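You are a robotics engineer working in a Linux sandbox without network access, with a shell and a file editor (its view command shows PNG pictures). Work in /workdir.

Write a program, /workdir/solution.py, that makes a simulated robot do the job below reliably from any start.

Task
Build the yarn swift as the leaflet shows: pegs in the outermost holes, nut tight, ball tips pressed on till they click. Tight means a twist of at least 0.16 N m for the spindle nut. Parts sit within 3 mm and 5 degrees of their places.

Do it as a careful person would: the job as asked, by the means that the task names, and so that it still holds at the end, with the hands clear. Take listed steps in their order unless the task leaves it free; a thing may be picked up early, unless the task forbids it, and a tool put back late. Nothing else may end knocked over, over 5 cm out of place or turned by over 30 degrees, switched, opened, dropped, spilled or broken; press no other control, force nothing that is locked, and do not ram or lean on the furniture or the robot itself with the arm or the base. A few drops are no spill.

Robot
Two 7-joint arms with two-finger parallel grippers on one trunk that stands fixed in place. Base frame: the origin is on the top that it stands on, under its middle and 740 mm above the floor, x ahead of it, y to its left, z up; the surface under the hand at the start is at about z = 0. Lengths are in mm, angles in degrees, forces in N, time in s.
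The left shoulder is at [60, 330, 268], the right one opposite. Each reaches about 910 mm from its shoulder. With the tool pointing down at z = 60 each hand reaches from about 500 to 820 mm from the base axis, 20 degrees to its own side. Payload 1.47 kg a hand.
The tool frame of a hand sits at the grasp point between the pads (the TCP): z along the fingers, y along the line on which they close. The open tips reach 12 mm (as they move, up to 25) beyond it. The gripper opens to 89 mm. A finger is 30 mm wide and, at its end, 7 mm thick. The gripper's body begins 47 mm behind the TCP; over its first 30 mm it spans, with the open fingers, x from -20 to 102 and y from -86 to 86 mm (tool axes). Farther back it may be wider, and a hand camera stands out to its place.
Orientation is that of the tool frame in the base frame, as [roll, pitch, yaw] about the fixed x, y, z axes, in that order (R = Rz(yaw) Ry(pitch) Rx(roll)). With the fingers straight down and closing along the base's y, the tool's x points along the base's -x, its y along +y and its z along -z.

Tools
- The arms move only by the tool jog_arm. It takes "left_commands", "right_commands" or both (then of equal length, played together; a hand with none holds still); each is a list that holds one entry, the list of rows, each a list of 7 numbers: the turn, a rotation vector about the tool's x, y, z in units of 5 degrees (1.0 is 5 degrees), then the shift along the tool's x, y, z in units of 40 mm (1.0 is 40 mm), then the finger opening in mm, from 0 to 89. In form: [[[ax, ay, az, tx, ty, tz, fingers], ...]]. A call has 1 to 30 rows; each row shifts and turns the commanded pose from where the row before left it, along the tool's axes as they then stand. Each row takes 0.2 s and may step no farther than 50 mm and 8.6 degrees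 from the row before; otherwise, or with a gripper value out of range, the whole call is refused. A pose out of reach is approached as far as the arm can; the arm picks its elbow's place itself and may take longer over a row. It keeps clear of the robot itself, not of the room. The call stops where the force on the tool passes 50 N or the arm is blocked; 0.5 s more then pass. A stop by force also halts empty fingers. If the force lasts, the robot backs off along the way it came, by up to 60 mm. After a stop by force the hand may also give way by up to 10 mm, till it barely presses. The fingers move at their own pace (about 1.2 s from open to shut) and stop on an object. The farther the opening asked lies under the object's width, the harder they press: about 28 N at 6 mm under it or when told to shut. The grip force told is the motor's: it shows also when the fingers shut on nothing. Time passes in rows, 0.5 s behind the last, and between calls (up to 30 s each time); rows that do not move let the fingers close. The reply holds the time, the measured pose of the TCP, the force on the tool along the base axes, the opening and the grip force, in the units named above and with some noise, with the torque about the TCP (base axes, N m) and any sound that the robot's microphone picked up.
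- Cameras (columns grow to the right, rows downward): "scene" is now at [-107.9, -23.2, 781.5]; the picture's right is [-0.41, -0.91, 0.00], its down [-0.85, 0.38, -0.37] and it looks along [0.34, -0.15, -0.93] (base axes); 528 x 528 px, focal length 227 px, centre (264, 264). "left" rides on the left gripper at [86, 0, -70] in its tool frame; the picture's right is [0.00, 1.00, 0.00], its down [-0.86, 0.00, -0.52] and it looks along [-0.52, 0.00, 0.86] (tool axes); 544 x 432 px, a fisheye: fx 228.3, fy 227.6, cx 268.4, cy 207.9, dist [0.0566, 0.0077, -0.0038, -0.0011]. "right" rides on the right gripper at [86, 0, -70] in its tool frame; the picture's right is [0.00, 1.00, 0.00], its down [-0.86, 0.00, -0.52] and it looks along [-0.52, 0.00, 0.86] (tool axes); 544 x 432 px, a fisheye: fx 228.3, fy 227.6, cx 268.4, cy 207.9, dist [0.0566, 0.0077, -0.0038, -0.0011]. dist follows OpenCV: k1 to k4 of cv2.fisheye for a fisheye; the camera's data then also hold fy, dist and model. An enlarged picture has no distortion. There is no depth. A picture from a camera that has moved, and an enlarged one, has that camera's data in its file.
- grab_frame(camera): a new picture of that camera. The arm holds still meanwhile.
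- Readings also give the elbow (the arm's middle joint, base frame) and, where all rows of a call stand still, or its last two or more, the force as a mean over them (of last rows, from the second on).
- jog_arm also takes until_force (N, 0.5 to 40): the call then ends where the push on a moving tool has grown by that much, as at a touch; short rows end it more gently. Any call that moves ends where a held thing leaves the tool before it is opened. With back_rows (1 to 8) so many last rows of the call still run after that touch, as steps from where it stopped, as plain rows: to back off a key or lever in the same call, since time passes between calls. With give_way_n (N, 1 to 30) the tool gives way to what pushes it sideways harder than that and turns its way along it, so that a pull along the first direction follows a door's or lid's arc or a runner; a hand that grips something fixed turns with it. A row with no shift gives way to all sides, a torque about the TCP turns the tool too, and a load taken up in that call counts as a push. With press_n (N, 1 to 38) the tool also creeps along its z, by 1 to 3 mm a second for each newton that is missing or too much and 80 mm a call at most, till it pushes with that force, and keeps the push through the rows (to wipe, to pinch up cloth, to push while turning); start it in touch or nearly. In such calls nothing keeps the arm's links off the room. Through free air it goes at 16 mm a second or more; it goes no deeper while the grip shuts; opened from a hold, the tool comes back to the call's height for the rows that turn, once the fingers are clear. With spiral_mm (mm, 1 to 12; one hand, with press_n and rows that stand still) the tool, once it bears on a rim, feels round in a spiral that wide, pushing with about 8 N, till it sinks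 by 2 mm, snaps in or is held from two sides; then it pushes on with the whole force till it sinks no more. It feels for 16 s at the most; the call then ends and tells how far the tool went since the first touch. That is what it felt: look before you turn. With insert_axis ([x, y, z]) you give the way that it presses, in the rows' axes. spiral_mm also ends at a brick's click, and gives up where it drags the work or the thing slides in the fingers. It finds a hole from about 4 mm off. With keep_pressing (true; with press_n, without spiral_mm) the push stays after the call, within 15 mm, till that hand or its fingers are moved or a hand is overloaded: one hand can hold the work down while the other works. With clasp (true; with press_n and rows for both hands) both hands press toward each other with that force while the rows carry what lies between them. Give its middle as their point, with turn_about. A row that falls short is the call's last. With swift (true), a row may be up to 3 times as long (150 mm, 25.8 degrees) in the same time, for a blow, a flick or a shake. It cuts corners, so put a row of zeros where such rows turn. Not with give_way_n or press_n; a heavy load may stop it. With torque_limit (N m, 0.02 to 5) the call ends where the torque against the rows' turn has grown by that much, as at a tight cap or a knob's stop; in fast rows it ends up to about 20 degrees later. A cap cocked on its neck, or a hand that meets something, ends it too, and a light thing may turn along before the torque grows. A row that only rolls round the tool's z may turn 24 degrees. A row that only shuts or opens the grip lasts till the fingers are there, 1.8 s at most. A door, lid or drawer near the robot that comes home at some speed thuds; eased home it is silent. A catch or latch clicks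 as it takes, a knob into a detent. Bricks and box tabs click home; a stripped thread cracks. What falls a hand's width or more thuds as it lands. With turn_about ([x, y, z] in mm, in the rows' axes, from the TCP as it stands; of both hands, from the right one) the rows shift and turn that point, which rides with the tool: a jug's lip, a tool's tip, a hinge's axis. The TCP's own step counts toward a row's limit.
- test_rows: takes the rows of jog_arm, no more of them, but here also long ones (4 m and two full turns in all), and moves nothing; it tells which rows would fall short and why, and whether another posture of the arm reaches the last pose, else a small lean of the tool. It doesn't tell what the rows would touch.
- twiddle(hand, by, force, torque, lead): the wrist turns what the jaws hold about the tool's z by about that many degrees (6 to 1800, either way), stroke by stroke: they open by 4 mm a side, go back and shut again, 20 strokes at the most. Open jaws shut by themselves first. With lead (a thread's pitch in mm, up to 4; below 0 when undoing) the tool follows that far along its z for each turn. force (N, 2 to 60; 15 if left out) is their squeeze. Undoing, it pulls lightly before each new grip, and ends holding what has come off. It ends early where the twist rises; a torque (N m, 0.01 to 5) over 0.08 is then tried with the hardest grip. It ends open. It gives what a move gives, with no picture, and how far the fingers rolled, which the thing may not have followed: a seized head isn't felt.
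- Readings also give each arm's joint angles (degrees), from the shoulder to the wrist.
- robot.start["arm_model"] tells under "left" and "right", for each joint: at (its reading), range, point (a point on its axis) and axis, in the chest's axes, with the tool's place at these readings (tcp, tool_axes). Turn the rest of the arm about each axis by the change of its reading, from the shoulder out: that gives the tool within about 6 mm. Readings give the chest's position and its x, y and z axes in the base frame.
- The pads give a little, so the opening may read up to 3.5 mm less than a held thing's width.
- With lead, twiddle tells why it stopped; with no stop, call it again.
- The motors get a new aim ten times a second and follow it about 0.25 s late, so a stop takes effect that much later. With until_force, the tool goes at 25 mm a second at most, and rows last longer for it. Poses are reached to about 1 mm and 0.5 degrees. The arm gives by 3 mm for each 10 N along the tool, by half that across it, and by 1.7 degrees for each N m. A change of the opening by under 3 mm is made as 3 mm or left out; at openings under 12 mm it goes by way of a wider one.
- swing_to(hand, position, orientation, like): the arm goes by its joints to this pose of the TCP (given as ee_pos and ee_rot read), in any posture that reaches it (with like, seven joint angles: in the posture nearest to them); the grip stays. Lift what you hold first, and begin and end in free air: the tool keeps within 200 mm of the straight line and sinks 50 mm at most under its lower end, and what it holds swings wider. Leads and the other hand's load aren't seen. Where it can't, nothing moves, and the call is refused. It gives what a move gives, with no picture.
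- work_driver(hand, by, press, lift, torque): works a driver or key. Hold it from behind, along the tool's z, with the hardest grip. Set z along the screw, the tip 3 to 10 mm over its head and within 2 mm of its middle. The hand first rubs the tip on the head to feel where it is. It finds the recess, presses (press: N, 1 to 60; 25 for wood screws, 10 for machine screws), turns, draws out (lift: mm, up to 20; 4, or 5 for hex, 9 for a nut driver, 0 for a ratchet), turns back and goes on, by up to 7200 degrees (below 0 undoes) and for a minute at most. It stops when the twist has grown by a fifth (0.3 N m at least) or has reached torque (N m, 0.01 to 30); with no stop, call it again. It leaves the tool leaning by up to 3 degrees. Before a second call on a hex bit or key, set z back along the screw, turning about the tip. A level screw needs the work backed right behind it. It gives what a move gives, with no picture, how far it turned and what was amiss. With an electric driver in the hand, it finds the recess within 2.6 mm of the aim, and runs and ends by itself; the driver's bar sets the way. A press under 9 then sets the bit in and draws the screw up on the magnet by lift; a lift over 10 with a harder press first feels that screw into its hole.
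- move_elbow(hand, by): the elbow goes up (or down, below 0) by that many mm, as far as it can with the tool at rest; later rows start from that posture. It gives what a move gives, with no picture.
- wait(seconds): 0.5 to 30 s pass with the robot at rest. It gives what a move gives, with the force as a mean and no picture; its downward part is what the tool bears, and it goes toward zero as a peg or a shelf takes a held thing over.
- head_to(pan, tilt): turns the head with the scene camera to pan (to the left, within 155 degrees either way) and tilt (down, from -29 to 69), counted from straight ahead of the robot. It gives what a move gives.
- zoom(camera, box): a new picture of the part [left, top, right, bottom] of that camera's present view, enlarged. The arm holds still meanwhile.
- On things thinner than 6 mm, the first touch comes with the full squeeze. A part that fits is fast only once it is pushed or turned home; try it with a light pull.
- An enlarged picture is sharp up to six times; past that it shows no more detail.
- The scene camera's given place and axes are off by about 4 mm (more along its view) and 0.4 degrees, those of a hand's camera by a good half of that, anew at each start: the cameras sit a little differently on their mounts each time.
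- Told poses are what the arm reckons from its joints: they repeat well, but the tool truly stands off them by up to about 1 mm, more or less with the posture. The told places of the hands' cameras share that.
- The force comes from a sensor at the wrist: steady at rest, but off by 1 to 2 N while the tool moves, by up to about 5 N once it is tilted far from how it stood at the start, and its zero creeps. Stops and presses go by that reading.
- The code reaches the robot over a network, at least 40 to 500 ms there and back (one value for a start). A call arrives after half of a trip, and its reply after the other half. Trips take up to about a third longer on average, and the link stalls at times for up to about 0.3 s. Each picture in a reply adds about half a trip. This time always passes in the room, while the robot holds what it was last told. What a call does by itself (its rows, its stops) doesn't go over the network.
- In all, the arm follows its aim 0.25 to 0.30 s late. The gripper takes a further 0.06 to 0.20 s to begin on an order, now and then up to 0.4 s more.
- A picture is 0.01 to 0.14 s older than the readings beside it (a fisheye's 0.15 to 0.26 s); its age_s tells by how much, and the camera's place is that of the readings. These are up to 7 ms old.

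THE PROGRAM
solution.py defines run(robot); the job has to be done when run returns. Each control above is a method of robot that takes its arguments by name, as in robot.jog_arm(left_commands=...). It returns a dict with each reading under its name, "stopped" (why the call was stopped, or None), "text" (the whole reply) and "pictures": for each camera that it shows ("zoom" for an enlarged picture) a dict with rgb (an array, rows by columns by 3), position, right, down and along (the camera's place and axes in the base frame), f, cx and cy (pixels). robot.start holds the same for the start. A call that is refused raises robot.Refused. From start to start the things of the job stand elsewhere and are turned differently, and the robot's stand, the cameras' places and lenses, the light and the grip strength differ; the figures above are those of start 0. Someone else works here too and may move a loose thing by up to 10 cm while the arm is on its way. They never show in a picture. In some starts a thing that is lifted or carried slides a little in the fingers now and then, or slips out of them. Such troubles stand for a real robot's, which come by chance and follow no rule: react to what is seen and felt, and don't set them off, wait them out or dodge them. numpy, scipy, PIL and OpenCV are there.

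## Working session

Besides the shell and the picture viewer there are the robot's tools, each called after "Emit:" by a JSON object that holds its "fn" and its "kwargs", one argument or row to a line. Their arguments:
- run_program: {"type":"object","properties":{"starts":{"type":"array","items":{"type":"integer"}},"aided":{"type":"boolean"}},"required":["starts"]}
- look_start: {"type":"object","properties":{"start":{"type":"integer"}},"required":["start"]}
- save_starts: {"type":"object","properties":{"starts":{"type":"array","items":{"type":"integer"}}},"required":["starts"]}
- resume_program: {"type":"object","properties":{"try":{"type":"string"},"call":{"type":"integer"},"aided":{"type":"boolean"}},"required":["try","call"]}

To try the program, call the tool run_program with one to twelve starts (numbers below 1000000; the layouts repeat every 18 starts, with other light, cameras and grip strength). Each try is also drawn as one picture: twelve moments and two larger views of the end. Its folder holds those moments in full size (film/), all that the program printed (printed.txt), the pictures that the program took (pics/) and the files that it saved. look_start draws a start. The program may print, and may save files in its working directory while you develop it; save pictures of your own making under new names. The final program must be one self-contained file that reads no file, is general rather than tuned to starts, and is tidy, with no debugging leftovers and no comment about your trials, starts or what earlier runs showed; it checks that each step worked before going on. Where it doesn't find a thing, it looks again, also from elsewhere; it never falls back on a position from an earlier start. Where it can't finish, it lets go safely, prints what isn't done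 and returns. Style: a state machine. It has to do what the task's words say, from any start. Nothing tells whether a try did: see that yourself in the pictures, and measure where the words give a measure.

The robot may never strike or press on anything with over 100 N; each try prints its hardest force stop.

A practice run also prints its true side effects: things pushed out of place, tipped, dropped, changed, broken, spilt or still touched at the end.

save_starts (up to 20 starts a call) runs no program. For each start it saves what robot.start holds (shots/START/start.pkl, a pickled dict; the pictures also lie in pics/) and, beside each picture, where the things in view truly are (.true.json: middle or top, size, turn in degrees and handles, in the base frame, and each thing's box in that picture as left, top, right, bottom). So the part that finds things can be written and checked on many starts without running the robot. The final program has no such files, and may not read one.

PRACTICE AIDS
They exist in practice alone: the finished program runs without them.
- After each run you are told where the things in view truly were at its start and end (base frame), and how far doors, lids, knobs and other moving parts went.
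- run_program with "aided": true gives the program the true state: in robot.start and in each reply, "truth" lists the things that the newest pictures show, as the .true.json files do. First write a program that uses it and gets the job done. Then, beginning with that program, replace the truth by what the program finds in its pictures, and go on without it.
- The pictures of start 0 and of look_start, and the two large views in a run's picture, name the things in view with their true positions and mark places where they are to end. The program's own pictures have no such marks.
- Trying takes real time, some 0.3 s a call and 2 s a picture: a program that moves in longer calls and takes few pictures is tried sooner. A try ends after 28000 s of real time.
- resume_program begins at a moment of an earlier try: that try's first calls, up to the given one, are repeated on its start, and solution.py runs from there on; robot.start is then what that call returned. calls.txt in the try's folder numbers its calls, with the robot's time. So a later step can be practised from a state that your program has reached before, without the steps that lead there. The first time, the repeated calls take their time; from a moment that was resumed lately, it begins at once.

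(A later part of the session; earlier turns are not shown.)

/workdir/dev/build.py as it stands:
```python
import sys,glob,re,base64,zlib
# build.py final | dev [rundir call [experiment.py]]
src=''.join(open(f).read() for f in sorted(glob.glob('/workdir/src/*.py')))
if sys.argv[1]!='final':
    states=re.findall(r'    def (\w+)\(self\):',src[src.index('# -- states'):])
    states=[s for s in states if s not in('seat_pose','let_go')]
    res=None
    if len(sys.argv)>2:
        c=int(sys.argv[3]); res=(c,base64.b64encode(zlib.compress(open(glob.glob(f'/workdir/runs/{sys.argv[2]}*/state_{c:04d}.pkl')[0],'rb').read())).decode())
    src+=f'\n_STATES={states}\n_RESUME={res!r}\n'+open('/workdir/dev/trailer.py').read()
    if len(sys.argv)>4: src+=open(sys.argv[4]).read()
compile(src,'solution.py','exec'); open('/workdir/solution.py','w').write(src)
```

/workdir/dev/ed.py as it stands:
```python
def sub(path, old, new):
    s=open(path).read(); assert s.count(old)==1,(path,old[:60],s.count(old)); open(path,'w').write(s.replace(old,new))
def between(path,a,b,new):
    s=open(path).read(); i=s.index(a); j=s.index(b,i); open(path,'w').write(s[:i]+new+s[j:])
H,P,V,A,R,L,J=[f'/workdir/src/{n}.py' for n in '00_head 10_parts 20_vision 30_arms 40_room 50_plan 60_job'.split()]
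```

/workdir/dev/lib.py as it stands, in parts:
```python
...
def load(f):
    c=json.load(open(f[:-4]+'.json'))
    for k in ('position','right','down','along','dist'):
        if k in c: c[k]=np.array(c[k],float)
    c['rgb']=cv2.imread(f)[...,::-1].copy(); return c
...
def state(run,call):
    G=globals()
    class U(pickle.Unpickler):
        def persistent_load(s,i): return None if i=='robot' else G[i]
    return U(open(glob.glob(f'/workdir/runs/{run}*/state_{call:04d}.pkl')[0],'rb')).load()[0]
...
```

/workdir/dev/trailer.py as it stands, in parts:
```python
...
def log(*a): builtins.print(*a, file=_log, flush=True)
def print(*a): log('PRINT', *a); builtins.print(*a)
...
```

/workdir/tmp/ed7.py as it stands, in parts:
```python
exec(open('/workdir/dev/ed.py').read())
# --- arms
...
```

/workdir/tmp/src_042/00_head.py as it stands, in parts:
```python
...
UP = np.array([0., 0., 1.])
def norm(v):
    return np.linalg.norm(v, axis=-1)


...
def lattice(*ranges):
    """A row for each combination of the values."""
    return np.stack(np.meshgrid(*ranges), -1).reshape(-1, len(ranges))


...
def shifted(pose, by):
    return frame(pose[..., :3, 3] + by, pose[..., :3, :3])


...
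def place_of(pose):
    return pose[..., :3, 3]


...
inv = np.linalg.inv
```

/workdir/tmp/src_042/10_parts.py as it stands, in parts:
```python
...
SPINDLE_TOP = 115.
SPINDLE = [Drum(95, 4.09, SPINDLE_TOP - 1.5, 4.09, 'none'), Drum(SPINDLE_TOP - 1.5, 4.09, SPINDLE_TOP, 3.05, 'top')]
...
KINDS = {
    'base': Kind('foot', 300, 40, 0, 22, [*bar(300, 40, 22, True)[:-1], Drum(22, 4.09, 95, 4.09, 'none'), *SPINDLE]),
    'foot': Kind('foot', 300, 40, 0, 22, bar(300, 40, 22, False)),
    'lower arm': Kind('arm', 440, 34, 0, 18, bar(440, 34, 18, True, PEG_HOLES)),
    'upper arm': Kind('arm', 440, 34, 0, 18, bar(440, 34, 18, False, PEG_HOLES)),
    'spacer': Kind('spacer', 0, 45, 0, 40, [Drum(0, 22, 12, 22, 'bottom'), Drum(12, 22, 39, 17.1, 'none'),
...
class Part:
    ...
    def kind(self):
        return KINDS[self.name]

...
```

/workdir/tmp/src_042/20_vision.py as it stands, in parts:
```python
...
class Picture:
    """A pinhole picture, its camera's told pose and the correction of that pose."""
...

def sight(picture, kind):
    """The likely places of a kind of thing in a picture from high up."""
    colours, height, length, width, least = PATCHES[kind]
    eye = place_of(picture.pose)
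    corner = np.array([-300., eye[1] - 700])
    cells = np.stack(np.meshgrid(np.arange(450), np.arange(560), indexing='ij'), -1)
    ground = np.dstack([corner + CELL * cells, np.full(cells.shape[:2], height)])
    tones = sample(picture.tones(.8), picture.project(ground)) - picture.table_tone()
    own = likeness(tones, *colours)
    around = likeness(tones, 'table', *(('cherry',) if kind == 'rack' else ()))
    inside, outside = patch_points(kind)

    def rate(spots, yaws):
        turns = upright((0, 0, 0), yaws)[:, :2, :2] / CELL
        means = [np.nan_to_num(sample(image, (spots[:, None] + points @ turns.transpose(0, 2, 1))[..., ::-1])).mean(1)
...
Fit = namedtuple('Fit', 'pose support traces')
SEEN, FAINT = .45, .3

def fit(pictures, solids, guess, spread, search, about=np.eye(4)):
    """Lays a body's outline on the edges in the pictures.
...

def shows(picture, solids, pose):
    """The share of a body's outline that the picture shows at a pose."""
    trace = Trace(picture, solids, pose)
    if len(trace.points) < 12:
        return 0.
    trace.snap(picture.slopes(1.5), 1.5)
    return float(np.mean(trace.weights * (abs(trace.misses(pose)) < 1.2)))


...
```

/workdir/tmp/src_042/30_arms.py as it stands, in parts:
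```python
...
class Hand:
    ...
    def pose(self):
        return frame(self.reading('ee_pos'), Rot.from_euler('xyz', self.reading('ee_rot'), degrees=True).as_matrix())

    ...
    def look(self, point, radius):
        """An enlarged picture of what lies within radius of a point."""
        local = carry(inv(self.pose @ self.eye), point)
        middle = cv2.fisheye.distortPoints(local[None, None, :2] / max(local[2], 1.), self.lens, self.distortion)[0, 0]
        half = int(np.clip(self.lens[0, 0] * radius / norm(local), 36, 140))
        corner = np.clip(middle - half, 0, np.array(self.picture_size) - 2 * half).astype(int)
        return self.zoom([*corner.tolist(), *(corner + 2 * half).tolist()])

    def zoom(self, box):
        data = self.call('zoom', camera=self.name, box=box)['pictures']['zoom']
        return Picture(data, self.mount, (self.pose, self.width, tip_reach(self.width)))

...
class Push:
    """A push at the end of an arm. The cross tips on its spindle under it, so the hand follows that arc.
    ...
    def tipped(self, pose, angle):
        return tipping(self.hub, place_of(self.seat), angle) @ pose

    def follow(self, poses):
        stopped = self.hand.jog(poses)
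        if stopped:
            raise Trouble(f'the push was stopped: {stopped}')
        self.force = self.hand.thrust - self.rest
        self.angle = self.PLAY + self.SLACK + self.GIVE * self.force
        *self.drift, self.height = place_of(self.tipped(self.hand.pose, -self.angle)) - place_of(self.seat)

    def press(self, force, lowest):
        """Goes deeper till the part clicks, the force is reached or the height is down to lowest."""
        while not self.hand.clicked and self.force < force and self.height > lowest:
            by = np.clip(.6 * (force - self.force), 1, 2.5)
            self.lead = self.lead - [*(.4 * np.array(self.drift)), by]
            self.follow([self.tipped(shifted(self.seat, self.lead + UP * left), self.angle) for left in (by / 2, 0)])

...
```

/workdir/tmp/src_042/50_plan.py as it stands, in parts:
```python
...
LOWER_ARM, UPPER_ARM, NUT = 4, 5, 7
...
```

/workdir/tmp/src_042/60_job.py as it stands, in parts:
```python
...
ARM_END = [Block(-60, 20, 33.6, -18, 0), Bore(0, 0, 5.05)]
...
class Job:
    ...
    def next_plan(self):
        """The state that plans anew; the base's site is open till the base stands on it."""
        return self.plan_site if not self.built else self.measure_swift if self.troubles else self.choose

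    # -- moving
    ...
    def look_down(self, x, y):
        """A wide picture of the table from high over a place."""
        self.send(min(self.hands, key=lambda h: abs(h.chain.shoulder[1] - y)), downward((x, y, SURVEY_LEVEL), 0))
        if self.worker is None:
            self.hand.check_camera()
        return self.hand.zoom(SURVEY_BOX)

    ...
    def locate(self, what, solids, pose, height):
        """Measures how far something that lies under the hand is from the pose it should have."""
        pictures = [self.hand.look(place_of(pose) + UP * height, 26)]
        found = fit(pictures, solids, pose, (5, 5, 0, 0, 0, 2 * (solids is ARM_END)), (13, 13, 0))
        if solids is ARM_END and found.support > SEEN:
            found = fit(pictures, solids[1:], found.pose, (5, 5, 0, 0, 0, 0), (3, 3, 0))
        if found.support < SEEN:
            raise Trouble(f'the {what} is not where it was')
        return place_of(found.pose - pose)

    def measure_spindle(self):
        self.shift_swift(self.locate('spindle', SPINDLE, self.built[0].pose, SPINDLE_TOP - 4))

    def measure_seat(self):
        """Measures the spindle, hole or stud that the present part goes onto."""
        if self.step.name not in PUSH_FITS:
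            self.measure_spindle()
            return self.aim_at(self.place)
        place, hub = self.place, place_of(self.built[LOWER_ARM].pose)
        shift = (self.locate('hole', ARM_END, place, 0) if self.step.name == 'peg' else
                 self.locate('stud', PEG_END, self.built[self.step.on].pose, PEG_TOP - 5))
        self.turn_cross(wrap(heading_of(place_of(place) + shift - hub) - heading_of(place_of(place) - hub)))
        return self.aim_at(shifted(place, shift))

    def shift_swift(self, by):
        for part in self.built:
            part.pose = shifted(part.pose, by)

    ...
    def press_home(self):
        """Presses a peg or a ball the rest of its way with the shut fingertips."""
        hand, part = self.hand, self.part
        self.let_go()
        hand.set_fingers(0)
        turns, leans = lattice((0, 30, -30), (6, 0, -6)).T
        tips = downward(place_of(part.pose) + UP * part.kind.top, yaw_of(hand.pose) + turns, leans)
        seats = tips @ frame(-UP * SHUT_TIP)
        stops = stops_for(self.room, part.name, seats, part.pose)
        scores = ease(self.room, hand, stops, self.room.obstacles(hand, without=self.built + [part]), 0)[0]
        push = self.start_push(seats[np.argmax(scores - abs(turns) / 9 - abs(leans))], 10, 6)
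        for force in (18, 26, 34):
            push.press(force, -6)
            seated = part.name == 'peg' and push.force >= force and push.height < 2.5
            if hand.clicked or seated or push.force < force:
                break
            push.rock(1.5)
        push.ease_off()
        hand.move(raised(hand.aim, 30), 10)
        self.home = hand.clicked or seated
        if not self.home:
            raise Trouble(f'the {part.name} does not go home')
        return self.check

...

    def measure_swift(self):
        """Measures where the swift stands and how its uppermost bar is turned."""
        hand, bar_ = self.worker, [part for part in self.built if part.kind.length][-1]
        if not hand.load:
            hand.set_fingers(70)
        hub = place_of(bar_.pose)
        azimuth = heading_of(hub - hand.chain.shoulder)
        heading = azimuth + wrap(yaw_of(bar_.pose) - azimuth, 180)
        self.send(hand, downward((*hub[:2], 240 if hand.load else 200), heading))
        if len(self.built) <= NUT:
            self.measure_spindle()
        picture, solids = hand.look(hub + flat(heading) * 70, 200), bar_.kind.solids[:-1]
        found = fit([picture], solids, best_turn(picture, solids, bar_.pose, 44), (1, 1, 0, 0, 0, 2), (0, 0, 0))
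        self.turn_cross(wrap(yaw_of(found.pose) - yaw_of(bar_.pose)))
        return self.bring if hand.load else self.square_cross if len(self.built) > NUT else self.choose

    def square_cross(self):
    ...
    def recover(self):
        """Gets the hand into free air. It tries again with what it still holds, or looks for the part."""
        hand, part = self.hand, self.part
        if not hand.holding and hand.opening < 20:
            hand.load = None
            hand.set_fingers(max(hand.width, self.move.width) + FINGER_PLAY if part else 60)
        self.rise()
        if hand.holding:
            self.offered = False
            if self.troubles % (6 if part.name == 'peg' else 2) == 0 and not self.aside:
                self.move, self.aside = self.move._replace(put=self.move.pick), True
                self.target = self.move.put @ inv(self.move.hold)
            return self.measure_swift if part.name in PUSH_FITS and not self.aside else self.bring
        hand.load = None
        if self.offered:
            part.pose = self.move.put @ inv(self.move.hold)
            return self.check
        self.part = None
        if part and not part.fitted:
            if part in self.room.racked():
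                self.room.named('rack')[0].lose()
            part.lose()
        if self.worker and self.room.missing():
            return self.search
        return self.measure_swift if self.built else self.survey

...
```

```bash
cd /workdir && grep -h "measure_swift sup" runs/03[3679]_*/log.txt runs/04*/log.txt | awk '{print $5}' | sort -n | tr '\n' ' ' | cut -c1-600; echo; grep -c "STATE search" runs/03[679]_*/log.txt runs/04*/log.txt | grep -v ':0'; grep -H "STATE search" runs/03[679]_*/log.txt runs/04*/log.txt | cut -c6- | head -60
```

```text
0.29 0.30 0.33 0.40 0.41 0.41 0.41 0.41 0.41 0.42 0.42 0.42 0.42 0.42 0.43 0.43 0.43 0.43 0.43 0.43 0.44 0.44 0.44 0.44 0.44 0.45 0.45 0.45 0.45 0.45 0.45 0.45 0.45 0.45 0.45 0.45 0.45 0.45 0.45 0.45 0.45 0.46 0.46 0.46 0.46 0.46 0.46 0.46 0.46 0.46 0.46 0.46 0.46 0.46 0.46 0.46 0.46 0.47 0.47 0.47 0.47 0.47 0.47 0.47 0.47 0.47 0.47 0.47 0.47 0.47 0.47 0.47 0.47 0.47 0.47 0.47 0.47 0.47 0.47 0.48 0.48 0.48 0.48 0.48 0.48 0.48 0.48 0.48 0.48 0.48 0.48 0.48 0.48 0.48 0.48 0.48 0.48 0.48 0.48 0.48 0.48 0.48 0.48 0.48 0.48 0.48 0.48 0.48 0.48 0.48 0.48 0.49 0.49 0.49 0.49 0.49 0.49 0.49 0.49 0.49 

runs/036_start36/log.txt:1
runs/036_start38/log.txt:1
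runs/036_start39/log.txt:1
runs/036_start42/log.txt:2
runs/036_start43/log.txt:3
runs/036_start45/log.txt:1
runs/036_start48/log.txt:5
runs/036_start49/log.txt:3
runs/036_start53/log.txt:2
runs/037_start54/log.txt:9
runs/037_start55/log.txt:1
runs/037_start56/log.txt:1
runs/037_start58/log.txt:1
runs/037_start63/log.txt:2
runs/037_start64/log.txt:9
runs/037_start65/log.txt:7
runs/039_start54/log.txt:3
runs/039_start64/log.txt:2
runs/039_start66/log.txt:3
runs/039_start67/log.txt:2
runs/039_start68/log.txt:2
runs/039_start69/log.txt:1
runs/039_start70/log.txt:3
runs/039_start71/log.txt:1
runs/039_start72/log.txt:1
runs/039_start74/log.txt:1
runs/039_start75/log.txt:1
runs/040_start76/log.txt:13
runs/040_start77/log.txt:12
runs/040_start78/log.txt:13
runs/040_start79/log.txt:12
runs/040_start80/log.txt:12
runs/040_start81/log.txt:12
runs/040_start82/log.txt:1
runs/040_start83/log.txt:13
runs/040_start84/log.txt:1
runs/040_start85/log.txt:1
runs/040_start86/log.txt:8
runs/040_start87/log.txt:11
runs/042_start88/log.txt:1
runs/042_start89/log.txt:3
runs/042_start90/log.txt:1
runs/042_start91/log.txt:1
runs/042_start95/log.txt:1
runs/042_start96/log.txt:1
runs/042_start98/log.txt:2
036_start36/log.txt:STATE search call 595 built 14 
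036_start38/log.txt:STATE search call 630 built 14 
036_start39/log.txt:STATE search call 21 built 0 
036_start42/log.txt:STATE search call 53 built 1 
036_start42/log.txt:STATE search call 94 built 1 
036_start43/log.txt:STATE search call 78 built 2 
036_start43/log.txt:STATE search call 608 built 14 
036_start43/log.txt:STATE search call 621 built 14 
036_start45/log.txt:STATE search call 188 built 6 
036_start48/log.txt:STATE search call 17 built 0 
036_start48/log.txt:STATE search call 35 built 0 
036_start48/log.txt:STATE search call 53 built 0 
036_start48/log.txt:STATE search call 71 built 0 
036_start48/log.txt:STATE search call 89 built 0 
036_start49/log.txt:STATE search call 177 built 5 
036_start49/log.txt:STATE search call 610 built 12 
036_start49/log.txt:STATE search call 850 built 15 
036_start53/log.txt:STATE search call 256 built 7 
036_start53/log.txt:STATE search call 305 built 7 
037_start54/log.txt:STATE search call 47 built 1 
037_start54/log.txt:STATE search call 56 built 1 
037_start54/log.txt:STATE search call 60 built 1 
037_start54/log.txt:STATE search call 64 built 1 
037_start54/log.txt:STATE search call 68 built 1 
037_start54/log.txt:STATE search call 84 built 1 
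037_start54/log.txt:STATE search call 99 built 1 
037_start54/log.txt:STATE search call 114 built 1 
037_start54/log.txt:STATE search call 128 built 1 
037_start55/log.txt:STATE search call 183 built 6 
037_start56/log.txt:STATE search call 80 built 2 
037_start58/log.txt:STATE search call 525 built 12 
037_start63/log.txt:STATE search call 50 built 1 
037_start63/log.txt:STATE search call 302 built 7 
037_start64/log.txt:STATE search call 190 built 6 
037_start64/log.txt:STATE search call 205 built 6 
037_start64/log.txt:STATE search call 221 built 6 
037_start64/log.txt:STATE search call 238 built 6 
037_start64/log.txt:STATE search call 242 built 6 
037_start64/log.txt:STATE search call 256 built 6 
037_start64/log.txt:STATE search call 271 built 6 
037_start64/log.txt:STATE search call 285 built 6 
037_start64/log.txt:STATE search call 304 built 6 
037_start65/log.txt:STATE search call 97 built 2 
037_start65/log.txt:STATE search call 119 built 2 
037_start65/log.txt:STATE search call 138 built 2 
037_start65/log.txt:STATE search call 156 built 2 
037_start65/log.txt:STATE search call 178 built 2 
037_start65/log.txt:STATE search call 199 built 2 
037_start65/log.txt:STATE search call 217 built 2 
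039_start54/log.txt:STATE search call 59 built 1 
039_start54/log.txt:STATE search call 109 built 2 
039_start54/log.txt:STATE search call 328 built 8 
039_start64/log.txt:STATE search call 57 built 1 
039_start64/log.txt:STATE search call 359 built 8 
039_start66/log.txt:STATE search call 49 built 1 
039_start66/log.txt:STATE search call 131 built 3 
039_start66/log.txt:STATE search call 321 built 8 
039_start67/log.txt:STATE search call 44 built 1 
039_start67/log.txt:STATE search call 454 built 10 
039_start68/log.txt:STATE search call 54 built 1 
```

```bash
cd /workdir && cat > tmp/t.py <<'E'
exec(open('/workdir/dev/ed.py').read())
sub(V,'''def sight(picture, kind):
    """The likely places of a kind of thing in a picture from high up."""''','''def sight(picture, kind, level=0.):
    """The likely places of a kind of thing that lies at a level over the table, in a picture from high up."""''')
sub(V,"np.full(cells.shape[:2], height)])","np.full(cells.shape[:2], level + height)])")
sub(V,"SEEN, FAINT = .45, .3","CLEAR, SEEN, FAINT = .62, .45, .3")
sub(J,'''        found = fit(pictures, solids, pose, (5, 5, 0, 0, 0, 2 * (solids is ARM_END)), (13, 13, 0))
        if solids is ARM_END and found.support > SEEN:
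            found = fit(pictures, solids[1:], found.pose, (5, 5, 0, 0, 0, 0), (3, 3, 0))
        if found.support < SEEN:''','''        spread = (5, 5, 0, 0, 0, 2 * (solids is ARM_END))
        found = max((fit(pictures, solids, pose, spread, (reach, reach, 0)) for reach in (4, 9, 15)),
                    key=lambda f: f.support)
        if solids is ARM_END and found.support > SEEN:
            found = fit(pictures, solids[1:], found.pose, (5, 5, 0, 0, 0, 0), (3, 3, 0))
        if found.support < CLEAR:''')
sub(J,'''        for force in (18, 26, 34):
            push.press(force, -6)''','''        for force in (18, 26, 34, 42):
            push.press(force, -9)''')
sub(J,'''        return self.plan_site if not self.built else self.measure_swift if self.troubles else self.choose
''','''        if not self.built:
            return self.plan_site
        return self.find_swift if self.troubles > 3 else self.measure_swift if self.troubles else self.choose

    @property
    def top_bar(self):
        return [part for part in self.built if part.kind.length][-1]
''')
sub(J,'''    def measure_swift(self):
        """Measures where the swift stands and how its uppermost bar is turned."""
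        hand, bar_ = self.worker, [part for part in self.built if part.kind.length][-1]
''','''    def find_swift(self):
        """Looks down on the swift from high up, as it may have been pushed aside."""
        hub = place_of(self.top_bar.pose)
        seen = sight(self.look_down(310, hub[1]), self.top_bar.kind.patch, hub[2])
        shift = min((place_of(s.pose) - hub * [1, 1, 0] for s in seen if s.score > 1), key=norm, default=0 * UP)
        if 12 < norm(shift) < 130:
            self.shift_swift(shift)
        return self.measure_swift

    def measure_swift(self):
        """Measures where the swift stands and how its uppermost bar is turned."""
        hand, bar_ = self.worker, self.top_bar
''')
sub(J,"        return self.measure_swift if self.built else self.survey","        return self.next_plan if self.built else self.survey")
E
python3 tmp/t.py; cat > tmp/t.py <<'E'
exec(open('/workdir/dev/lib.py').read())
import re
for d in sorted(glob.glob('/workdir/runs/039_*')+glob.glob('/workdir/runs/042_*')+glob.glob('/workdir/runs/040_start8[245]')):
    L=open(d+'/log.txt').read()
    pics=[(f,json.load(open(f))) for f in sorted(glob.glob(d+'/pics/*zoom.json'))]
    hi=[f for f,c in pics if c['position'][2]>480 and c['f']<600]
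    calls=[(int(a),int(b),s) for s,a,b in re.findall(r'STATE (search|survey) call (\d+) built (\d+)',L)]
    k=0
    for call,built,s in calls:
        if s=='survey': k+=3; continue
        if k>=len(hi): break
        f=hi[k]; k+=1
        if not built: continue
        try: job=state(d.split('/')[-1],call)
        except Exception as e: print(d,call,e); continue
        b=job.top_bar; hub=place_of(b.pose); P=Picture(load(f[:-5]+'.png'),job.worker.mount)
        seen=sight(P,b.kind.patch,hub[2])
        print(d[-11:],built,'dy %.0f'%(P.pose[1,3]-hub[1]),[(round(s.score,2),round(norm(place_of(s.pose)-hub*[1,1,0]),1)) for s in seen])
E
python3 tmp/t.py 2>&1 | sed 's/np.float64//g'
```

```text
039_start54 1 dy 9 [(1.49, (70.3)), (0.85, (292.5))]
039_start54 2 dy 460 [(0.93, (477.7)), (0.86, (401.4))]
039_start54 8 dy 460 [(1.34, (318.5)), (1.33, (388.6))]
039_start64 1 dy -18 [(1.49, (141.3)), (0.76, (272.1))]
039_start64 8 dy 429 []
039_start66 1 dy -86 [(1.49, (132.4)), (0.86, (154.0)), (0.72, (266.4))]
039_start66 3 dy 366 [(1.01, (377.9)), (0.76, (300.0))]
039_start66 8 dy 366 [(1.43, (283.4)), (1.39, (195.8))]
039_start67 1 dy -3 [(1.51, (42.1)), (0.76, (291.8))]
039_start67 10 dy 447 []
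039_start68 1 dy 16 [(1.5, (92.6)), (0.73, (469.8))]
039_start68 8 dy 464 []
039_start69 8 dy 95 [(1.38, (309.3)), (0.97, (396.8))]
039_start70 7 dy 28 [(1.37, (275.8)), (1.02, (334.3))]
039_start70 8 dy 476 []
039_start70 10 dy 477 [(1.41, (336.9)), (1.32, (396.9))]
039_start71 7 dy 29 [(0.91, (241.2))]
039_start72 8 dy 69 [(1.36, (263.9)), (1.33, (330.9))]
039_start74 8 dy -21 [(1.39, (176.2)), (1.01, (255.0))]
039_start75 2 dy -61 [(1.45, (75.0))]
040_start85 11 dy 3 [(1.39, (238.5)), (1.07, (309.2))]
042_start88 12 dy 28 [(1.29, (266.1)), (0.86, (325.8))]
042_start89 1 dy 53 [(1.5, (63.3)), (0.81, (274.8))]
042_start89 2 dy 505 [(1.24, (534.9)), (0.87, (311.5))]
042_start89 2 dy 503 [(1.36, (531.3)), (0.84, (286.7))]
042_start90 12 dy 56 [(1.28, (265.9)), (0.99, (339.6))]
042_start91 1 dy -66 [(1.5, (134.4)), (0.88, (409.6))]
042_start95 2 dy -89 [(1.47, (128.9)), (0.78, (166.5))]
042_start96 1 dy 8 [(1.5, (69.7)), (0.78, (239.6)), (0.76, (322.5))]
042_start98 4 dy -29 [(1.51, (73.8)), (0.81, (215.4))]
042_start98 15 dy 418 []
```

```bash
cd /workdir && ls runs/042_start88/pics | head -12; head -c 600 runs/042_start88/pics/001_zoom.json; grep -n zoom runs/042_start88/calls.txt | head -5
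```

```text
000_left.json
000_left.png
000_right.json
000_right.png
000_scene.json
000_scene.png
005_zoom.json
005_zoom.png
006_zoom.json
006_zoom.png
009_zoom.json
009_zoom.png
4:4 8.7 s zoom
5:5 9.5 s zoom
8:8 13.2 s zoom
9:9 13.8 s zoom
13:13 19.8 s zoomhead: cannot open 'runs/042_start88/pics/001_zoom.json' for reading: No such file or directory
```

```bash
cd /workdir && cat > tmp/t.py <<'E'
exec(open('/workdir/dev/lib.py').read())
import re
for d in sorted(glob.glob('/workdir/runs/039_*')+glob.glob('/workdir/runs/042_*')+glob.glob('/workdir/runs/040_start8[245]')):
    L=open(d+'/log.txt').read()
    pics={int(os.path.basename(f).split('_')[0]):f for f in glob.glob(d+'/pics/*zoom.png')}
    for call,built in re.findall(r'STATE search call (\d+) built (\d+)',L):
        call,built=int(call),int(built)
        if not built: continue
        f=pics[min(k for k in pics if k>call+1)]
        job=state(d.split('/')[-1],call)
        b=job.top_bar; hub=place_of(b.pose); P=Picture(load(f),job.worker.mount)
        seen=sight(P,b.kind.patch,hub[2])
        print(d[-11:],os.path.basename(f),built,'z %.0f dy %.0f'%(P.pose[2,3],P.pose[1,3]-hub[1]),[(round(s.score,2),round(norm(place_of(s.pose)-hub*[1,1,0]),1)) for s in seen])
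E
python3 tmp/t.py 2>&1 | sed 's/np.float64//g'
```

```text
039_start54 067_zoom.png 1 z 96 dy 466 []
039_start54 118_zoom.png 2 z 235 dy 136 []
039_start54 345_zoom.png 8 z 235 dy -82 []
039_start64 071_zoom.png 1 z 166 dy 494 []
039_start64 378_zoom.png 8 z 235 dy -50 []
039_start66 053_zoom.png 1 z 240 dy 61 []
039_start66 142_zoom.png 3 z 235 dy 46 []
039_start66 345_zoom.png 8 z 235 dy -78 []
039_start67 048_zoom.png 1 z 239 dy 85 []
039_start67 467_zoom.png 10 z 212 dy 282 []
039_start68 059_zoom.png 1 z 98 dy 475 []
039_start68 354_zoom.png 8 z 237 dy -28 []
039_start69 314_zoom.png 8 z 235 dy -1 []
039_start70 268_zoom.png 7 z 237 dy -28 []
039_start70 384_zoom.png 8 z 256 dy 71 []
039_start70 536_zoom.png 10 z 212 dy -250 []
039_start71 272_zoom.png 7 z 168 dy -207 []
039_start72 310_zoom.png 8 z 234 dy -75 []
039_start74 331_zoom.png 8 z 234 dy -58 []
039_start75 082_zoom.png 2 z 238 dy 121 []
040_start85 507_zoom.png 11 z 234 dy 159 []
042_start88 518_zoom.png 12 z 229 dy 152 []
042_start89 056_zoom.png 1 z 164 dy 545 []
042_start89 169_zoom.png 2 z 233 dy 4 []
042_start89 194_zoom.png 2 z 172 dy 149 []
042_start90 514_zoom.png 12 z 181 dy -252 []
042_start91 048_zoom.png 1 z 228 dy 14 []
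042_start95 088_zoom.png 2 z 195 dy -455 []
042_start96 065_zoom.png 1 z 95 dy 460 []
042_start98 155_zoom.png 4 z 234 dy -42 []
042_start98 699_zoom.png 15 z 148 dy -495 []
```

```bash
cd /workdir && cat >> dev/lib.py <<'E'
def zooms(d):
    """call number -> picture file"""
    fs=sorted(glob.glob(d+'/pics/*zoom.png'),key=lambda f:int(os.path.basename(f).split('_')[0]))
    cs=[int(l.split()[0]) for l in open(d+'/calls.txt') if l.rstrip().endswith('zoom')]
    assert len(fs)==len(cs),(len(fs),len(cs))
    return dict(zip(cs,fs))
E
sed -i 's/^    pics={int.*/    pics=zooms(d)/; s/k>call+1/k>call/' tmp/t.py; python3 tmp/t.py 2>&1 | sed 's/np.float64//g'
```

```text
039_start54 080_zoom.png 1 z 499 dy 463 [(1.51, (460.5)), (0.92, (305.1)), (0.84, (376.0)), (0.71, (323.2))]
039_start54 134_zoom.png 2 z 499 dy -346 [(1.01, (39.2)), (0.94, (295.3)), (0.86, (77.1))]
039_start54 373_zoom.png 8 z 499 dy -175 [(0.89, (41.2)), (0.72, (89.3))]
039_start64 075_zoom.png 1 z 500 dy 472 [(1.5, (483.5)), (0.9, (259.5)), (0.81, (353.2))]
039_start64 408_zoom.png 8 z 500 dy -27 [(1.26, (12.4)), (1.06, (24.4))]
039_start66 071_zoom.png 1 z 499 dy 363 [(1.48, (336.1)), (1.44, (5.2)), (0.84, (199.2)), (0.73, (272.5))]
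039_start66 161_zoom.png 3 z 500 dy -522 [(0.84, (404.0))]
039_start66 368_zoom.png 8 z 500 dy -163 [(1.11, (10.9)), (0.9, (42.8))]
039_start67 059_zoom.png 1 z 500 dy 481 [(1.5, (564.5)), (0.82, (291.4)), (0.76, (365.0))]
039_start67 508_zoom.png 10 z 501 dy -394 []
039_start68 070_zoom.png 1 z 502 dy 418 [(1.34, (449.4)), (0.74, (123.0))]
039_start68 383_zoom.png 8 z 502 dy -182 [(1.18, (39.3)), (0.95, (28.3))]
039_start69 343_zoom.png 8 z 500 dy -177 [(1.17, (31.1)), (0.9, (29.9))]
039_start70 298_zoom.png 7 z 502 dy -333 [(0.91, (19.1))]
039_start70 431_zoom.png 8 z 502 dy -90 [(1.19, (29.8)), (0.97, (22.3))]
039_start70 575_zoom.png 10 z 503 dy -391 []
039_start71 304_zoom.png 7 z 501 dy -480 []
039_start72 338_zoom.png 8 z 499 dy -204 [(0.9, (26.4)), (0.74, (88.5))]
039_start74 356_zoom.png 8 z 499 dy -144 [(1.0, (22.2)), (0.75, (44.4))]
039_start75 102_zoom.png 2 z 501 dy -567 []
040_start85 550_zoom.png 11 z 502 dy -130 [(1.02, (29.2)), (0.88, (33.9))]
042_start88 550_zoom.png 12 z 499 dy -356 []
042_start89 070_zoom.png 1 z 498 dy 529 [(1.48, (466.1)), (0.72, (290.0))]
042_start89 186_zoom.png 2 z 498 dy 0 [(1.15, (13.0)), (1.06, (38.5))]
042_start89 228_zoom.png 2 z 498 dy 175 [(1.11, (18.9)), (1.0, (37.1)), (0.85, (277.2)), (0.71, (385.0))]
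042_start90 551_zoom.png 12 z 494 dy -386 []
042_start91 061_zoom.png 1 z 498 dy 400 [(1.47, (392.3)), (0.85, (206.6))]
042_start95 108_zoom.png 2 z 504 dy -413 [(0.82, (40.4)), (0.7, (304.8))]
042_start96 081_zoom.png 1 z 497 dy 342 [(1.5, (381.2)), (0.91, (6.5)), (0.76, (243.6)), (0.76, (329.6))]
042_start98 178_zoom.png 4 z 499 dy 205 [(1.11, (8.6)), (0.95, (220.0)), (0.92, (33.8)), (0.85, (287.5)), (0.71, (246.1))]
042_start98 755_zoom.png 15 z 499 dy -340 []
```

```bash
cd /workdir && cat > tmp/t.py <<'E'
exec(open('/workdir/dev/lib.py').read())
import re
cnt=0
for d in sorted(glob.glob('/workdir/runs/042_*')+glob.glob('/workdir/runs/039_start[56]*')):
    L=open(d+'/log.txt').read(); pics=zooms(d)
    for call,built in re.findall(r'STATE measure_swift call (\d+) built (\d+)',L):
        call,built=int(call),int(built)
        job=state(d.split('/')[-1],call)
        if job.worker.load: continue
        ks=sorted(k for k in pics if k>call); k=ks[built<=NUT]; f=pics[k]
        rec=[r for r in pickle.load(open(d+'/fits.pkl','rb')) if r[1]==k]
        if not rec: continue
        P=Picture(load(f),job.worker.mount,rec[0][2][0][2])
        S,pose=(KINDS['nut'].solids,job.built[NUT].pose) if built>NUT else (SPINDLE,job.built[0].pose)
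        near=range(-100,101,20); t=time.time()
        F=sorted((fit([P],S,shifted(pose,by),(5,5,0,0,0,0),(11,11,0)) for by in lattice(near,near,[0])+[7,9,0]),key=lambda f:-f.support)
        e=[norm(place_of(f.pose-pose)) for f in F]
        good=next(((round(f.support,2),len(f.traces[0].points),round(x,1)) for f,x in zip(F,e) if x<5),None); bad=[(round(f.support,2),len(f.traces[0].points),round(x)) for f,x in zip(F,e) if x>=5][:3]
        print(d[-11:],built,'%.0fs'%(time.time()-t),'true',good,'false',bad,flush=True)
E
timeout 560 python3 tmp/t.py 2>&1 | sed 's/np.float64//g'
```

```text
039_start54 1 12s true (0.66, 42, (0.1)) false [(0.51, 42, 23), (0.42, 42, 123), (0.41, 42, 58)]
039_start54 2 12s true (0.76, 42, (0.9)) false [(0.49, 42, 33), (0.48, 42, 9), (0.42, 42, 55)]
039_start54 8 17s true (0.45, 152, (0.9)) false [(0.21, 129, 90), (0.2, 79, 108), (0.2, 68, 107)]
039_start54 8 17s true (0.45, 152, (0.6)) false [(0.4, 50, 113), (0.26, 52, 108), (0.24, 129, 78)]
039_start64 1 11s true (0.75, 42, (0.4)) false [(0.51, 42, 10), (0.46, 42, 17), (0.43, 42, 59)]
039_start64 8 15s true (0.51, 152, (0.3)) false [(0.24, 83, 128), (0.23, 152, 10), (0.22, 153, 88)]
039_start64 8 14s true (0.43, 152, (0.8)) false [(0.34, 19, 150), (0.23, 87, 128), (0.2, 130, 93)]
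039_start66 1 10s true (0.62, 42, (0.3)) false [(0.41, 42, 123), (0.39, 42, 23), (0.38, 42, 60)]
039_start66 3 11s true (0.85, 42, (0.9)) false [(0.58, 42, 120), (0.42, 42, 59), (0.4, 42, 123)]
039_start66 8 15s true (0.48, 153, (0.8)) false [(0.3, 20, 119), (0.22, 130, 97), (0.21, 130, 97)]
039_start66 8 14s true (0.46, 153, (0.9)) false [(0.26, 61, 137), (0.24, 54, 88), (0.23, 130, 97)]
039_start67 1 9s true (0.76, 42, (0.6)) false [(0.56, 42, 24), (0.51, 42, 23), (0.47, 42, 19)]
039_start67 8 15s true (0.37, 152, (1.3)) false [(0.37, 30, 99), (0.29, 49, 93), (0.24, 71, 101)]
039_start67 10 16s true (0.42, 152, (1.6)) false [(0.41, 29, 96), (0.37, 29, 96), (0.23, 47, 97)]
039_start68 1 11s true (0.83, 42, (0.4)) false [(0.54, 42, 20), (0.52, 42, 20), (0.43, 42, 61)]
039_start68 8 17s true (0.42, 152, (1.5)) false [(0.4, 15, 103), (0.27, 44, 94), (0.21, 152, 9)]
039_start68 8 14s true (0.51, 152, (1.2)) false [(0.25, 87, 129), (0.22, 152, 9), (0.21, 77, 97)]
039_start69 8 14s true (0.34, 152, (1.1)) false [(0.43, 14, 101), (0.38, 16, 102), (0.35, 43, 97)]
039_start69 8 15s true (0.43, 153, (1.1)) false [(0.45, 23, 100), (0.39, 35, 97), (0.22, 119, 123)]
042_start88 8 15s true (0.67, 152, (1.0)) false [(0.32, 152, 6), (0.21, 14, 102), (0.2, 150, 42)]
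042_start88 12 16s true (0.65, 152, (0.8)) false [(0.28, 152, 5), (0.21, 93, 112), (0.2, 130, 90)]
042_start89 1 11s true (0.72, 42, (0.1)) false [(0.52, 42, 20), (0.44, 42, 17), (0.43, 42, 22)]
042_start89 2 11s true (0.71, 42, (0.5)) false [(0.56, 42, 9), (0.44, 42, 32), (0.43, 42, 32)]
042_start89 2 11s true (0.82, 42, (0.4)) false [(0.47, 42, 32), (0.45, 42, 32), (0.39, 42, 28)]
042_start89 2 11s true (0.77, 42, (0.4)) false [(0.5, 42, 32), (0.48, 42, 32), (0.43, 42, 59)]
042_start89 2 13s true (0.77, 42, (0.3)) false [(0.46, 42, 32), (0.41, 42, 28), (0.39, 42, 123)]
042_start89 2 12s true (0.73, 42, (1.0)) false [(0.46, 42, 32), (0.46, 42, 32), (0.42, 42, 117)]
042_start89 2 12s true (0.81, 42, (0.4)) false [(0.43, 42, 31), (0.4, 42, 60), (0.4, 42, 60)]
042_start89 2 13s true (0.8, 42, (0.6)) false [(0.44, 42, 32), (0.42, 42, 32), (0.41, 42, 59)]
042_start89 8 16s true (0.43, 152, (0.5)) false [(0.24, 153, 10), (0.19, 129, 104), (0.19, 152, 32)]
042_start90 8 17s true (0.36, 152, (0.5)) false [(0.25, 152, 10), (0.22, 143, 150), (0.22, 55, 109)]
042_start90 12 17s true (0.45, 152, (1.6)) false [(0.37, 48, 115), (0.27, 49, 107), (0.24, 152, 11)]
042_start91 1 13s true (0.72, 42, (0.1)) false [(0.62, 23, 98), (0.52, 42, 106), (0.52, 36, 83)]
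042_start91 8 19s true (0.37, 152, (1.1)) false [(0.27, 46, 96), (0.27, 46, 96), (0.25, 70, 87)]
042_start92 8 17s true (0.6, 152, (0.7)) false [(0.31, 152, 6), (0.25, 60, 138), (0.23, 89, 129)]
042_start93 8 15s true (0.35, 152, (0.6)) false [(0.3, 152, 10), (0.29, 16, 103), (0.19, 130, 93)]
042_start94 8 16s true (0.64, 153, (0.3)) false [(0.48, 13, 150), (0.4, 35, 98), (0.35, 153, 5)]
042_start95 2 13s true (0.74, 42, (0.8)) false [(0.45, 42, 32), (0.44, 42, 61), (0.41, 42, 123)]
042_start95 8 18s true (0.41, 152, (0.7)) false [(0.4, 16, 98), (0.28, 152, 10), (0.19, 83, 128)]
042_start96 1 13s true None false [(0.5, 42, 24), (0.46, 42, 48), (0.45, 22, 92)]
```

```bash
cd /workdir && cp tmp/src_042/* src/ && cat > tmp/t.py <<'E'
exec(open('/workdir/dev/ed.py').read())
sub(V,"SEEN, FAINT = .45, .3","CLEAR, SEEN, FAINT = .62, .45, .3")
sub(V,'''def shows(picture''','''def best_fit(fits):
    return max(fits, key=lambda f: f.support * len(f.traces[0].points))


def shows(picture''')
sub(J,'''        found = fit(pictures, solids, pose, (5, 5, 0, 0, 0, 2 * (solids is ARM_END)), (13, 13, 0))
        if solids is ARM_END and found.support > SEEN:
            found = fit(pictures, solids[1:], found.pose, (5, 5, 0, 0, 0, 0), (3, 3, 0))
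        if found.support < SEEN:''','''        spread = (5, 5, 0, 0, 0, 2 * (solids is ARM_END))
        found = best_fit(fit(pictures, solids, pose, spread, (reach, reach, 0)) for reach in (4, 9, 15))
        if solids is ARM_END and found.support > SEEN:
            found = fit(pictures, solids[1:], found.pose, (5, 5, 0, 0, 0, 0), (3, 3, 0))
        if found.support < CLEAR:''')
sub(J,'''        for force in (18, 26, 34):
            push.press(force, -6)''','''        for force in (18, 26, 34, 42):
            push.press(force, -9)''')
sub(J,'''    def measure_seat(self):''','''    def seek_spindle(self):
        """Seeks the spindle all round its place, as the swift may have been pushed aside."""
        pose, near = self.built[0].pose, range(-100, 101, 20)
        pictures = [self.hand.look(place_of(pose) + UP * SPINDLE_TOP, 130)]
        found = best_fit(fit(pictures, SPINDLE, guess, (5, 5, 0, 0, 0, 0), (11, 11, 0))
                         for guess in shifted(pose, lattice(near, near, [0])))
        if found.support > CLEAR:
            self.shift_swift(place_of(found.pose - pose))

    def measure_seat(self):''')
sub(J,'''        if len(self.built) <= NUT:
            self.measure_spindle()
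''','''        try:
            if len(self.built) <= NUT:
                self.measure_spindle()
        except Trouble:
            self.seek_spindle()
            raise
''')
E
python3 tmp/t.py; cat > tmp/t.py <<'E'
exec(open('/workdir/dev/lib.py').read())
import re
bad=n=0
for d in sorted(glob.glob('/workdir/runs/042_*')+glob.glob('/workdir/runs/039_start[56]*')):
    L=open(d+'/log.txt').read(); pics=zooms(d); recs={r[0]:r for r in pickle.load(open(d+'/fits.pkl','rb'))}
    for k,s in re.findall(r'fit (\d+) locate sup ([\d.]+)',L):
        r=recs[int(k)]
        if r[6][0]!=13: continue
        told,pose,gr=r[2][0]; P=Picture(load(pics[r[1]]),inv(told)@pose,gr); S=[globals()[a](*b) for a,b in r[7]]
        f=best_fit(fit([P],S,r[3],r[5],(x,x,0)) for x in (4,9,15)); n+=1
        e=norm(place_of(f.pose-r[4]))
        if e>.4 or f.support<.7: print(d[-11:],k,r[7][0][0],s,'->%.2f'%f.support,'diff %.1f'%e)
print(n)
E
timeout 560 python3 tmp/t.py
```

```text
042_start88 79 Block 0.66 ->0.91 diff 1.7
042_start89 29 Drum 0.57 ->0.81 diff 14.2
042_start89 30 Drum 0.58 ->0.59 diff 0.0
042_start97 67 Block 0.70 ->0.68 diff 0.0
318
```

```bash
cd /workdir && grep -n "STATE press_home\|TROUBLE" runs/042_start99/log.txt; awk '/TROUBLE the ball does not go home/{print NR}' runs/042_start99/log.txt | head -1 | xargs -I{} sh -c 'sed -n "$(({}-75)),$(({}+75))p" runs/042_start99/log.txt | grep -v "jog_a" | cut -c1-150'
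```

```text
370:STATE press_home call 268 built 8 peg
462:STATE press_home call 327 built 9 peg
541:STATE press_home call 379 built 10 peg
631:STATE press_home call 438 built 11 peg
712:STATE press_home call 493 built 12 ball
767:TROUBLE the ball does not go home
777:STATE press_home call 532 built 12 ball
885:STATE press_home call 600 built 13 ball
959:STATE press_home call 651 built 14 ball
1040:STATE press_home call 707 built 15 ball
     push F -0.5 h 12.1 [-1.  -0.8] 
     push F 1.3 h 8.7 [0.5 0.1] 
     push F 2.4 h 7.4 [1.2 0.2] 
     push F 2.4 h 6.5 [ 0.3 -0.2] 
     push F 3.3 h 6.3 [-0.1  0.2] 
     push F 3.7 h 5.6 [0.7 0.7] 
     push F 4.4 h 5.5 [0.8 0.6] 
     push F 4.8 h 4.4 [0.5 0.3] 
  fit 96 measure_load sup 0.90 n 59 at [435.7 466.9 182.4] d [0.  0.2 0.7] [0. 0. 0.]
STATE press_home call 493 built 12 ball
     push F 0.4 h 8.0 [-1.1 -1.5] 
     push F 2.6 h 5.8 [0.9 0.8] 
     push F 4.4 h 4.6 [1.  0.3] 
     push F 7.2 h 3.9 [1.  0.4] 
     push F 10.0 h 3.7 [1.3 0.3] 
     push F 13.0 h 3.3 [1.4 0. ] 
     push F 16.2 h 3.0 [0.9 0.5] 
     push F 17.3 h 2.8 [1.7 0.9] 
     push F 18.5 h 2.8 [1.2 0.9] 
     push F 18.9 h 2.2 [1.8 1.4] rock
     push F 20.8 h 2.1 [1.1 0.8] 
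     push F 22.8 h 1.0 [0.4 0.2] 
     push F 24.7 h 0.5 [0.6 0.1] 
     push F 25.5 h -0.0 [1.1 0.4] 
     push F 26.9 h -0.3 [1.2 0.2] 
     push F 27.0 h -0.9 [1. 1.] rock
     push F 28.9 h -0.7 [0.7 0.6] 
     push F 31.7 h -0.7 [0.7 0.4] 
     push F 33.5 h -1.1 [1.4 0.6] 
     push F 34.4 h -1.1 [1.3 0.4] 
     push F 34.8 h -1.7 [1.  0.6] rock
TROUBLE the ball does not go home
PRINT the ball does not go home
STATE recover call 526 built 12 ball
STATE check call 529 built 12 ball
  fit 97 check sup 0.88 n 64 at [433.9 464.5 181.8] d [-2.9 -0.9 -0.7] [0. 0. 0.]
STATE press_home call 532 built 12 ball
     push F 0.0 h 7.9 [-1.6 -1.7] 
     push F 1.8 h 5.1 [ 0.7 -0.4] 
     push F 4.4 h 3.8 [ 0.5 -0.5] 
     push F 6.6 h 3.5 [0.5 1. ] 
     push F 9.8 h 3.2 [0.9 0.3] 
     push F 12.3 h 3.2 [1.3 0.5] 
     push F 15.5 h 2.8 [1.5 0.5] 
     push F 17.7 h 2.7 [1.4 0.3] 
     push F 19.3 h 2.5 [1.2 0.6] 
     push F 19.8 h 1.8 [1.7 0.7] rock
     push F 21.3 h 1.8 [1.1 0.4] 
     push F 24.2 h 1.6 [0.8 0. ] 
     push F 25.0 h -0.0 [1.3 1.1] 
     push F 25.1 h -0.7 [1.4 0.9] 
     push F 26.4 h -0.8 [1.  0.3] 
     push F 26.6 h -1.0 [ 1.5 -0. ] rock
     push F 28.6 h -1.2 [ 0.6 -0.4] 
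     push F 31.3 h -1.6 [0.8 0.2] 
     push F 32.6 h -2.0 [0.7 0.1] 
     push F 34.1 h -2.1 [1. 1.] 
     push F 31.1 h -6.5 [1.4 1.3] rock
STATE check call 565 built 12 ball
  fit 98 check sup 0.98 n 64 at [432.9 457.4 177.5] d [-8.5 -5.4  0. ] [0. 0. 0.]
STATE tick_off call 568 built 12 ball
STATE choose call 568 built 13 ball
STATE approach call 568 built 13 ball
  569 997s swing l   [448.4 123.5 290.2] [179.9   0.1 -53.1] F [-0.4 -0.9  0.1] T [11 -9 -2] w 39.9 0.0
  570 999s swing l   [150.9 -41.2  95.8] [-179.9    0.  -149.9] F [-0.1 -0.9  0.4] T [11 -3 -2] w 39.9 0.1
  fit 99 fitted sup 0.89 n 64 at [148.4 -41.3   0. ] d [-2.8  0.5  0. ] [0. 0. 0.]
```

```bash
cd /workdir && cat > tmp/e.py <<'E'
def experiment(job, name):
    def press(self, force, lowest):
        self.hand.clicked = False
        n = 0
        while self.force < force and self.height > lowest - 8 and n < 25:
            n += 1
            by = np.clip(.6 * (force - self.force), 1, 2.5)
            self.lead = self.lead - [*(.4 * np.array(self.drift)), by]
            self.follow([self.tipped(shifted(self.seat, self.lead + UP * left), self.angle) for left in (by / 2, 0)])
        self.hand.clicked = force > 40
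    Push.press = press
    job.press_home()()
E
python3 dev/build.py dev 042_start99 493 tmp/e.py
```

```text
(no output)
```

Emit:
{"fn": "resume_program", "kwargs": {
  "try": "042_start99",
  "call": 493
}}

```text
start 99: the program ran to its end; ended at 952 s after 45 calls; force stops 0; side effects: none; picture: runs/043_start99/film.png
truly, at the start (base frame, mm): 
truly, at the end (base frame, mm): swift base middle [294.0, 317.0, 58.0], turned -125.0 degrees; cross foot middle [294.0, 317.0, 11.0], turned 144.0 degrees; spacer column middle [294.0, 317.0, 42.0], turned -56.0 degrees; bearing ring middle [293.0, 316.0, 92.0], turned -17.0 degrees; swift arm middle [293.0, 316.0, 79.0], turned 46.0 degrees; swift arm middle [293.0, 316.0, 79.0], turned -45.0 degrees; yarn peg middle [151.0, 456.0, 130.0], turned 16.0 degrees; yarn peg middle [435.0, 176.0, 130.0], turned -58.0 degrees; yarn peg middle [433.0, 458.0, 130.0], turned -27.0 degrees; yarn peg middle [154.0, 173.0, 131.0], turned -119.0 degrees; spindle nut middle [294.0, 317.0, 105.0], turned 59.0 degrees; ball tip middle [112.0, -87.0, 12.0], turned -6.0 degrees; ball tip middle [88.0, -35.0, 12.0], turned -6.0 degrees; ball tip middle [149.0, -41.0, 12.0], turned -6.0 degrees; ball tip middle [432.0, 458.0, 189.0], turned 112.0 degrees; leaflet middle [579.0, 211.0, 133.0], turned -81.0 degrees
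```

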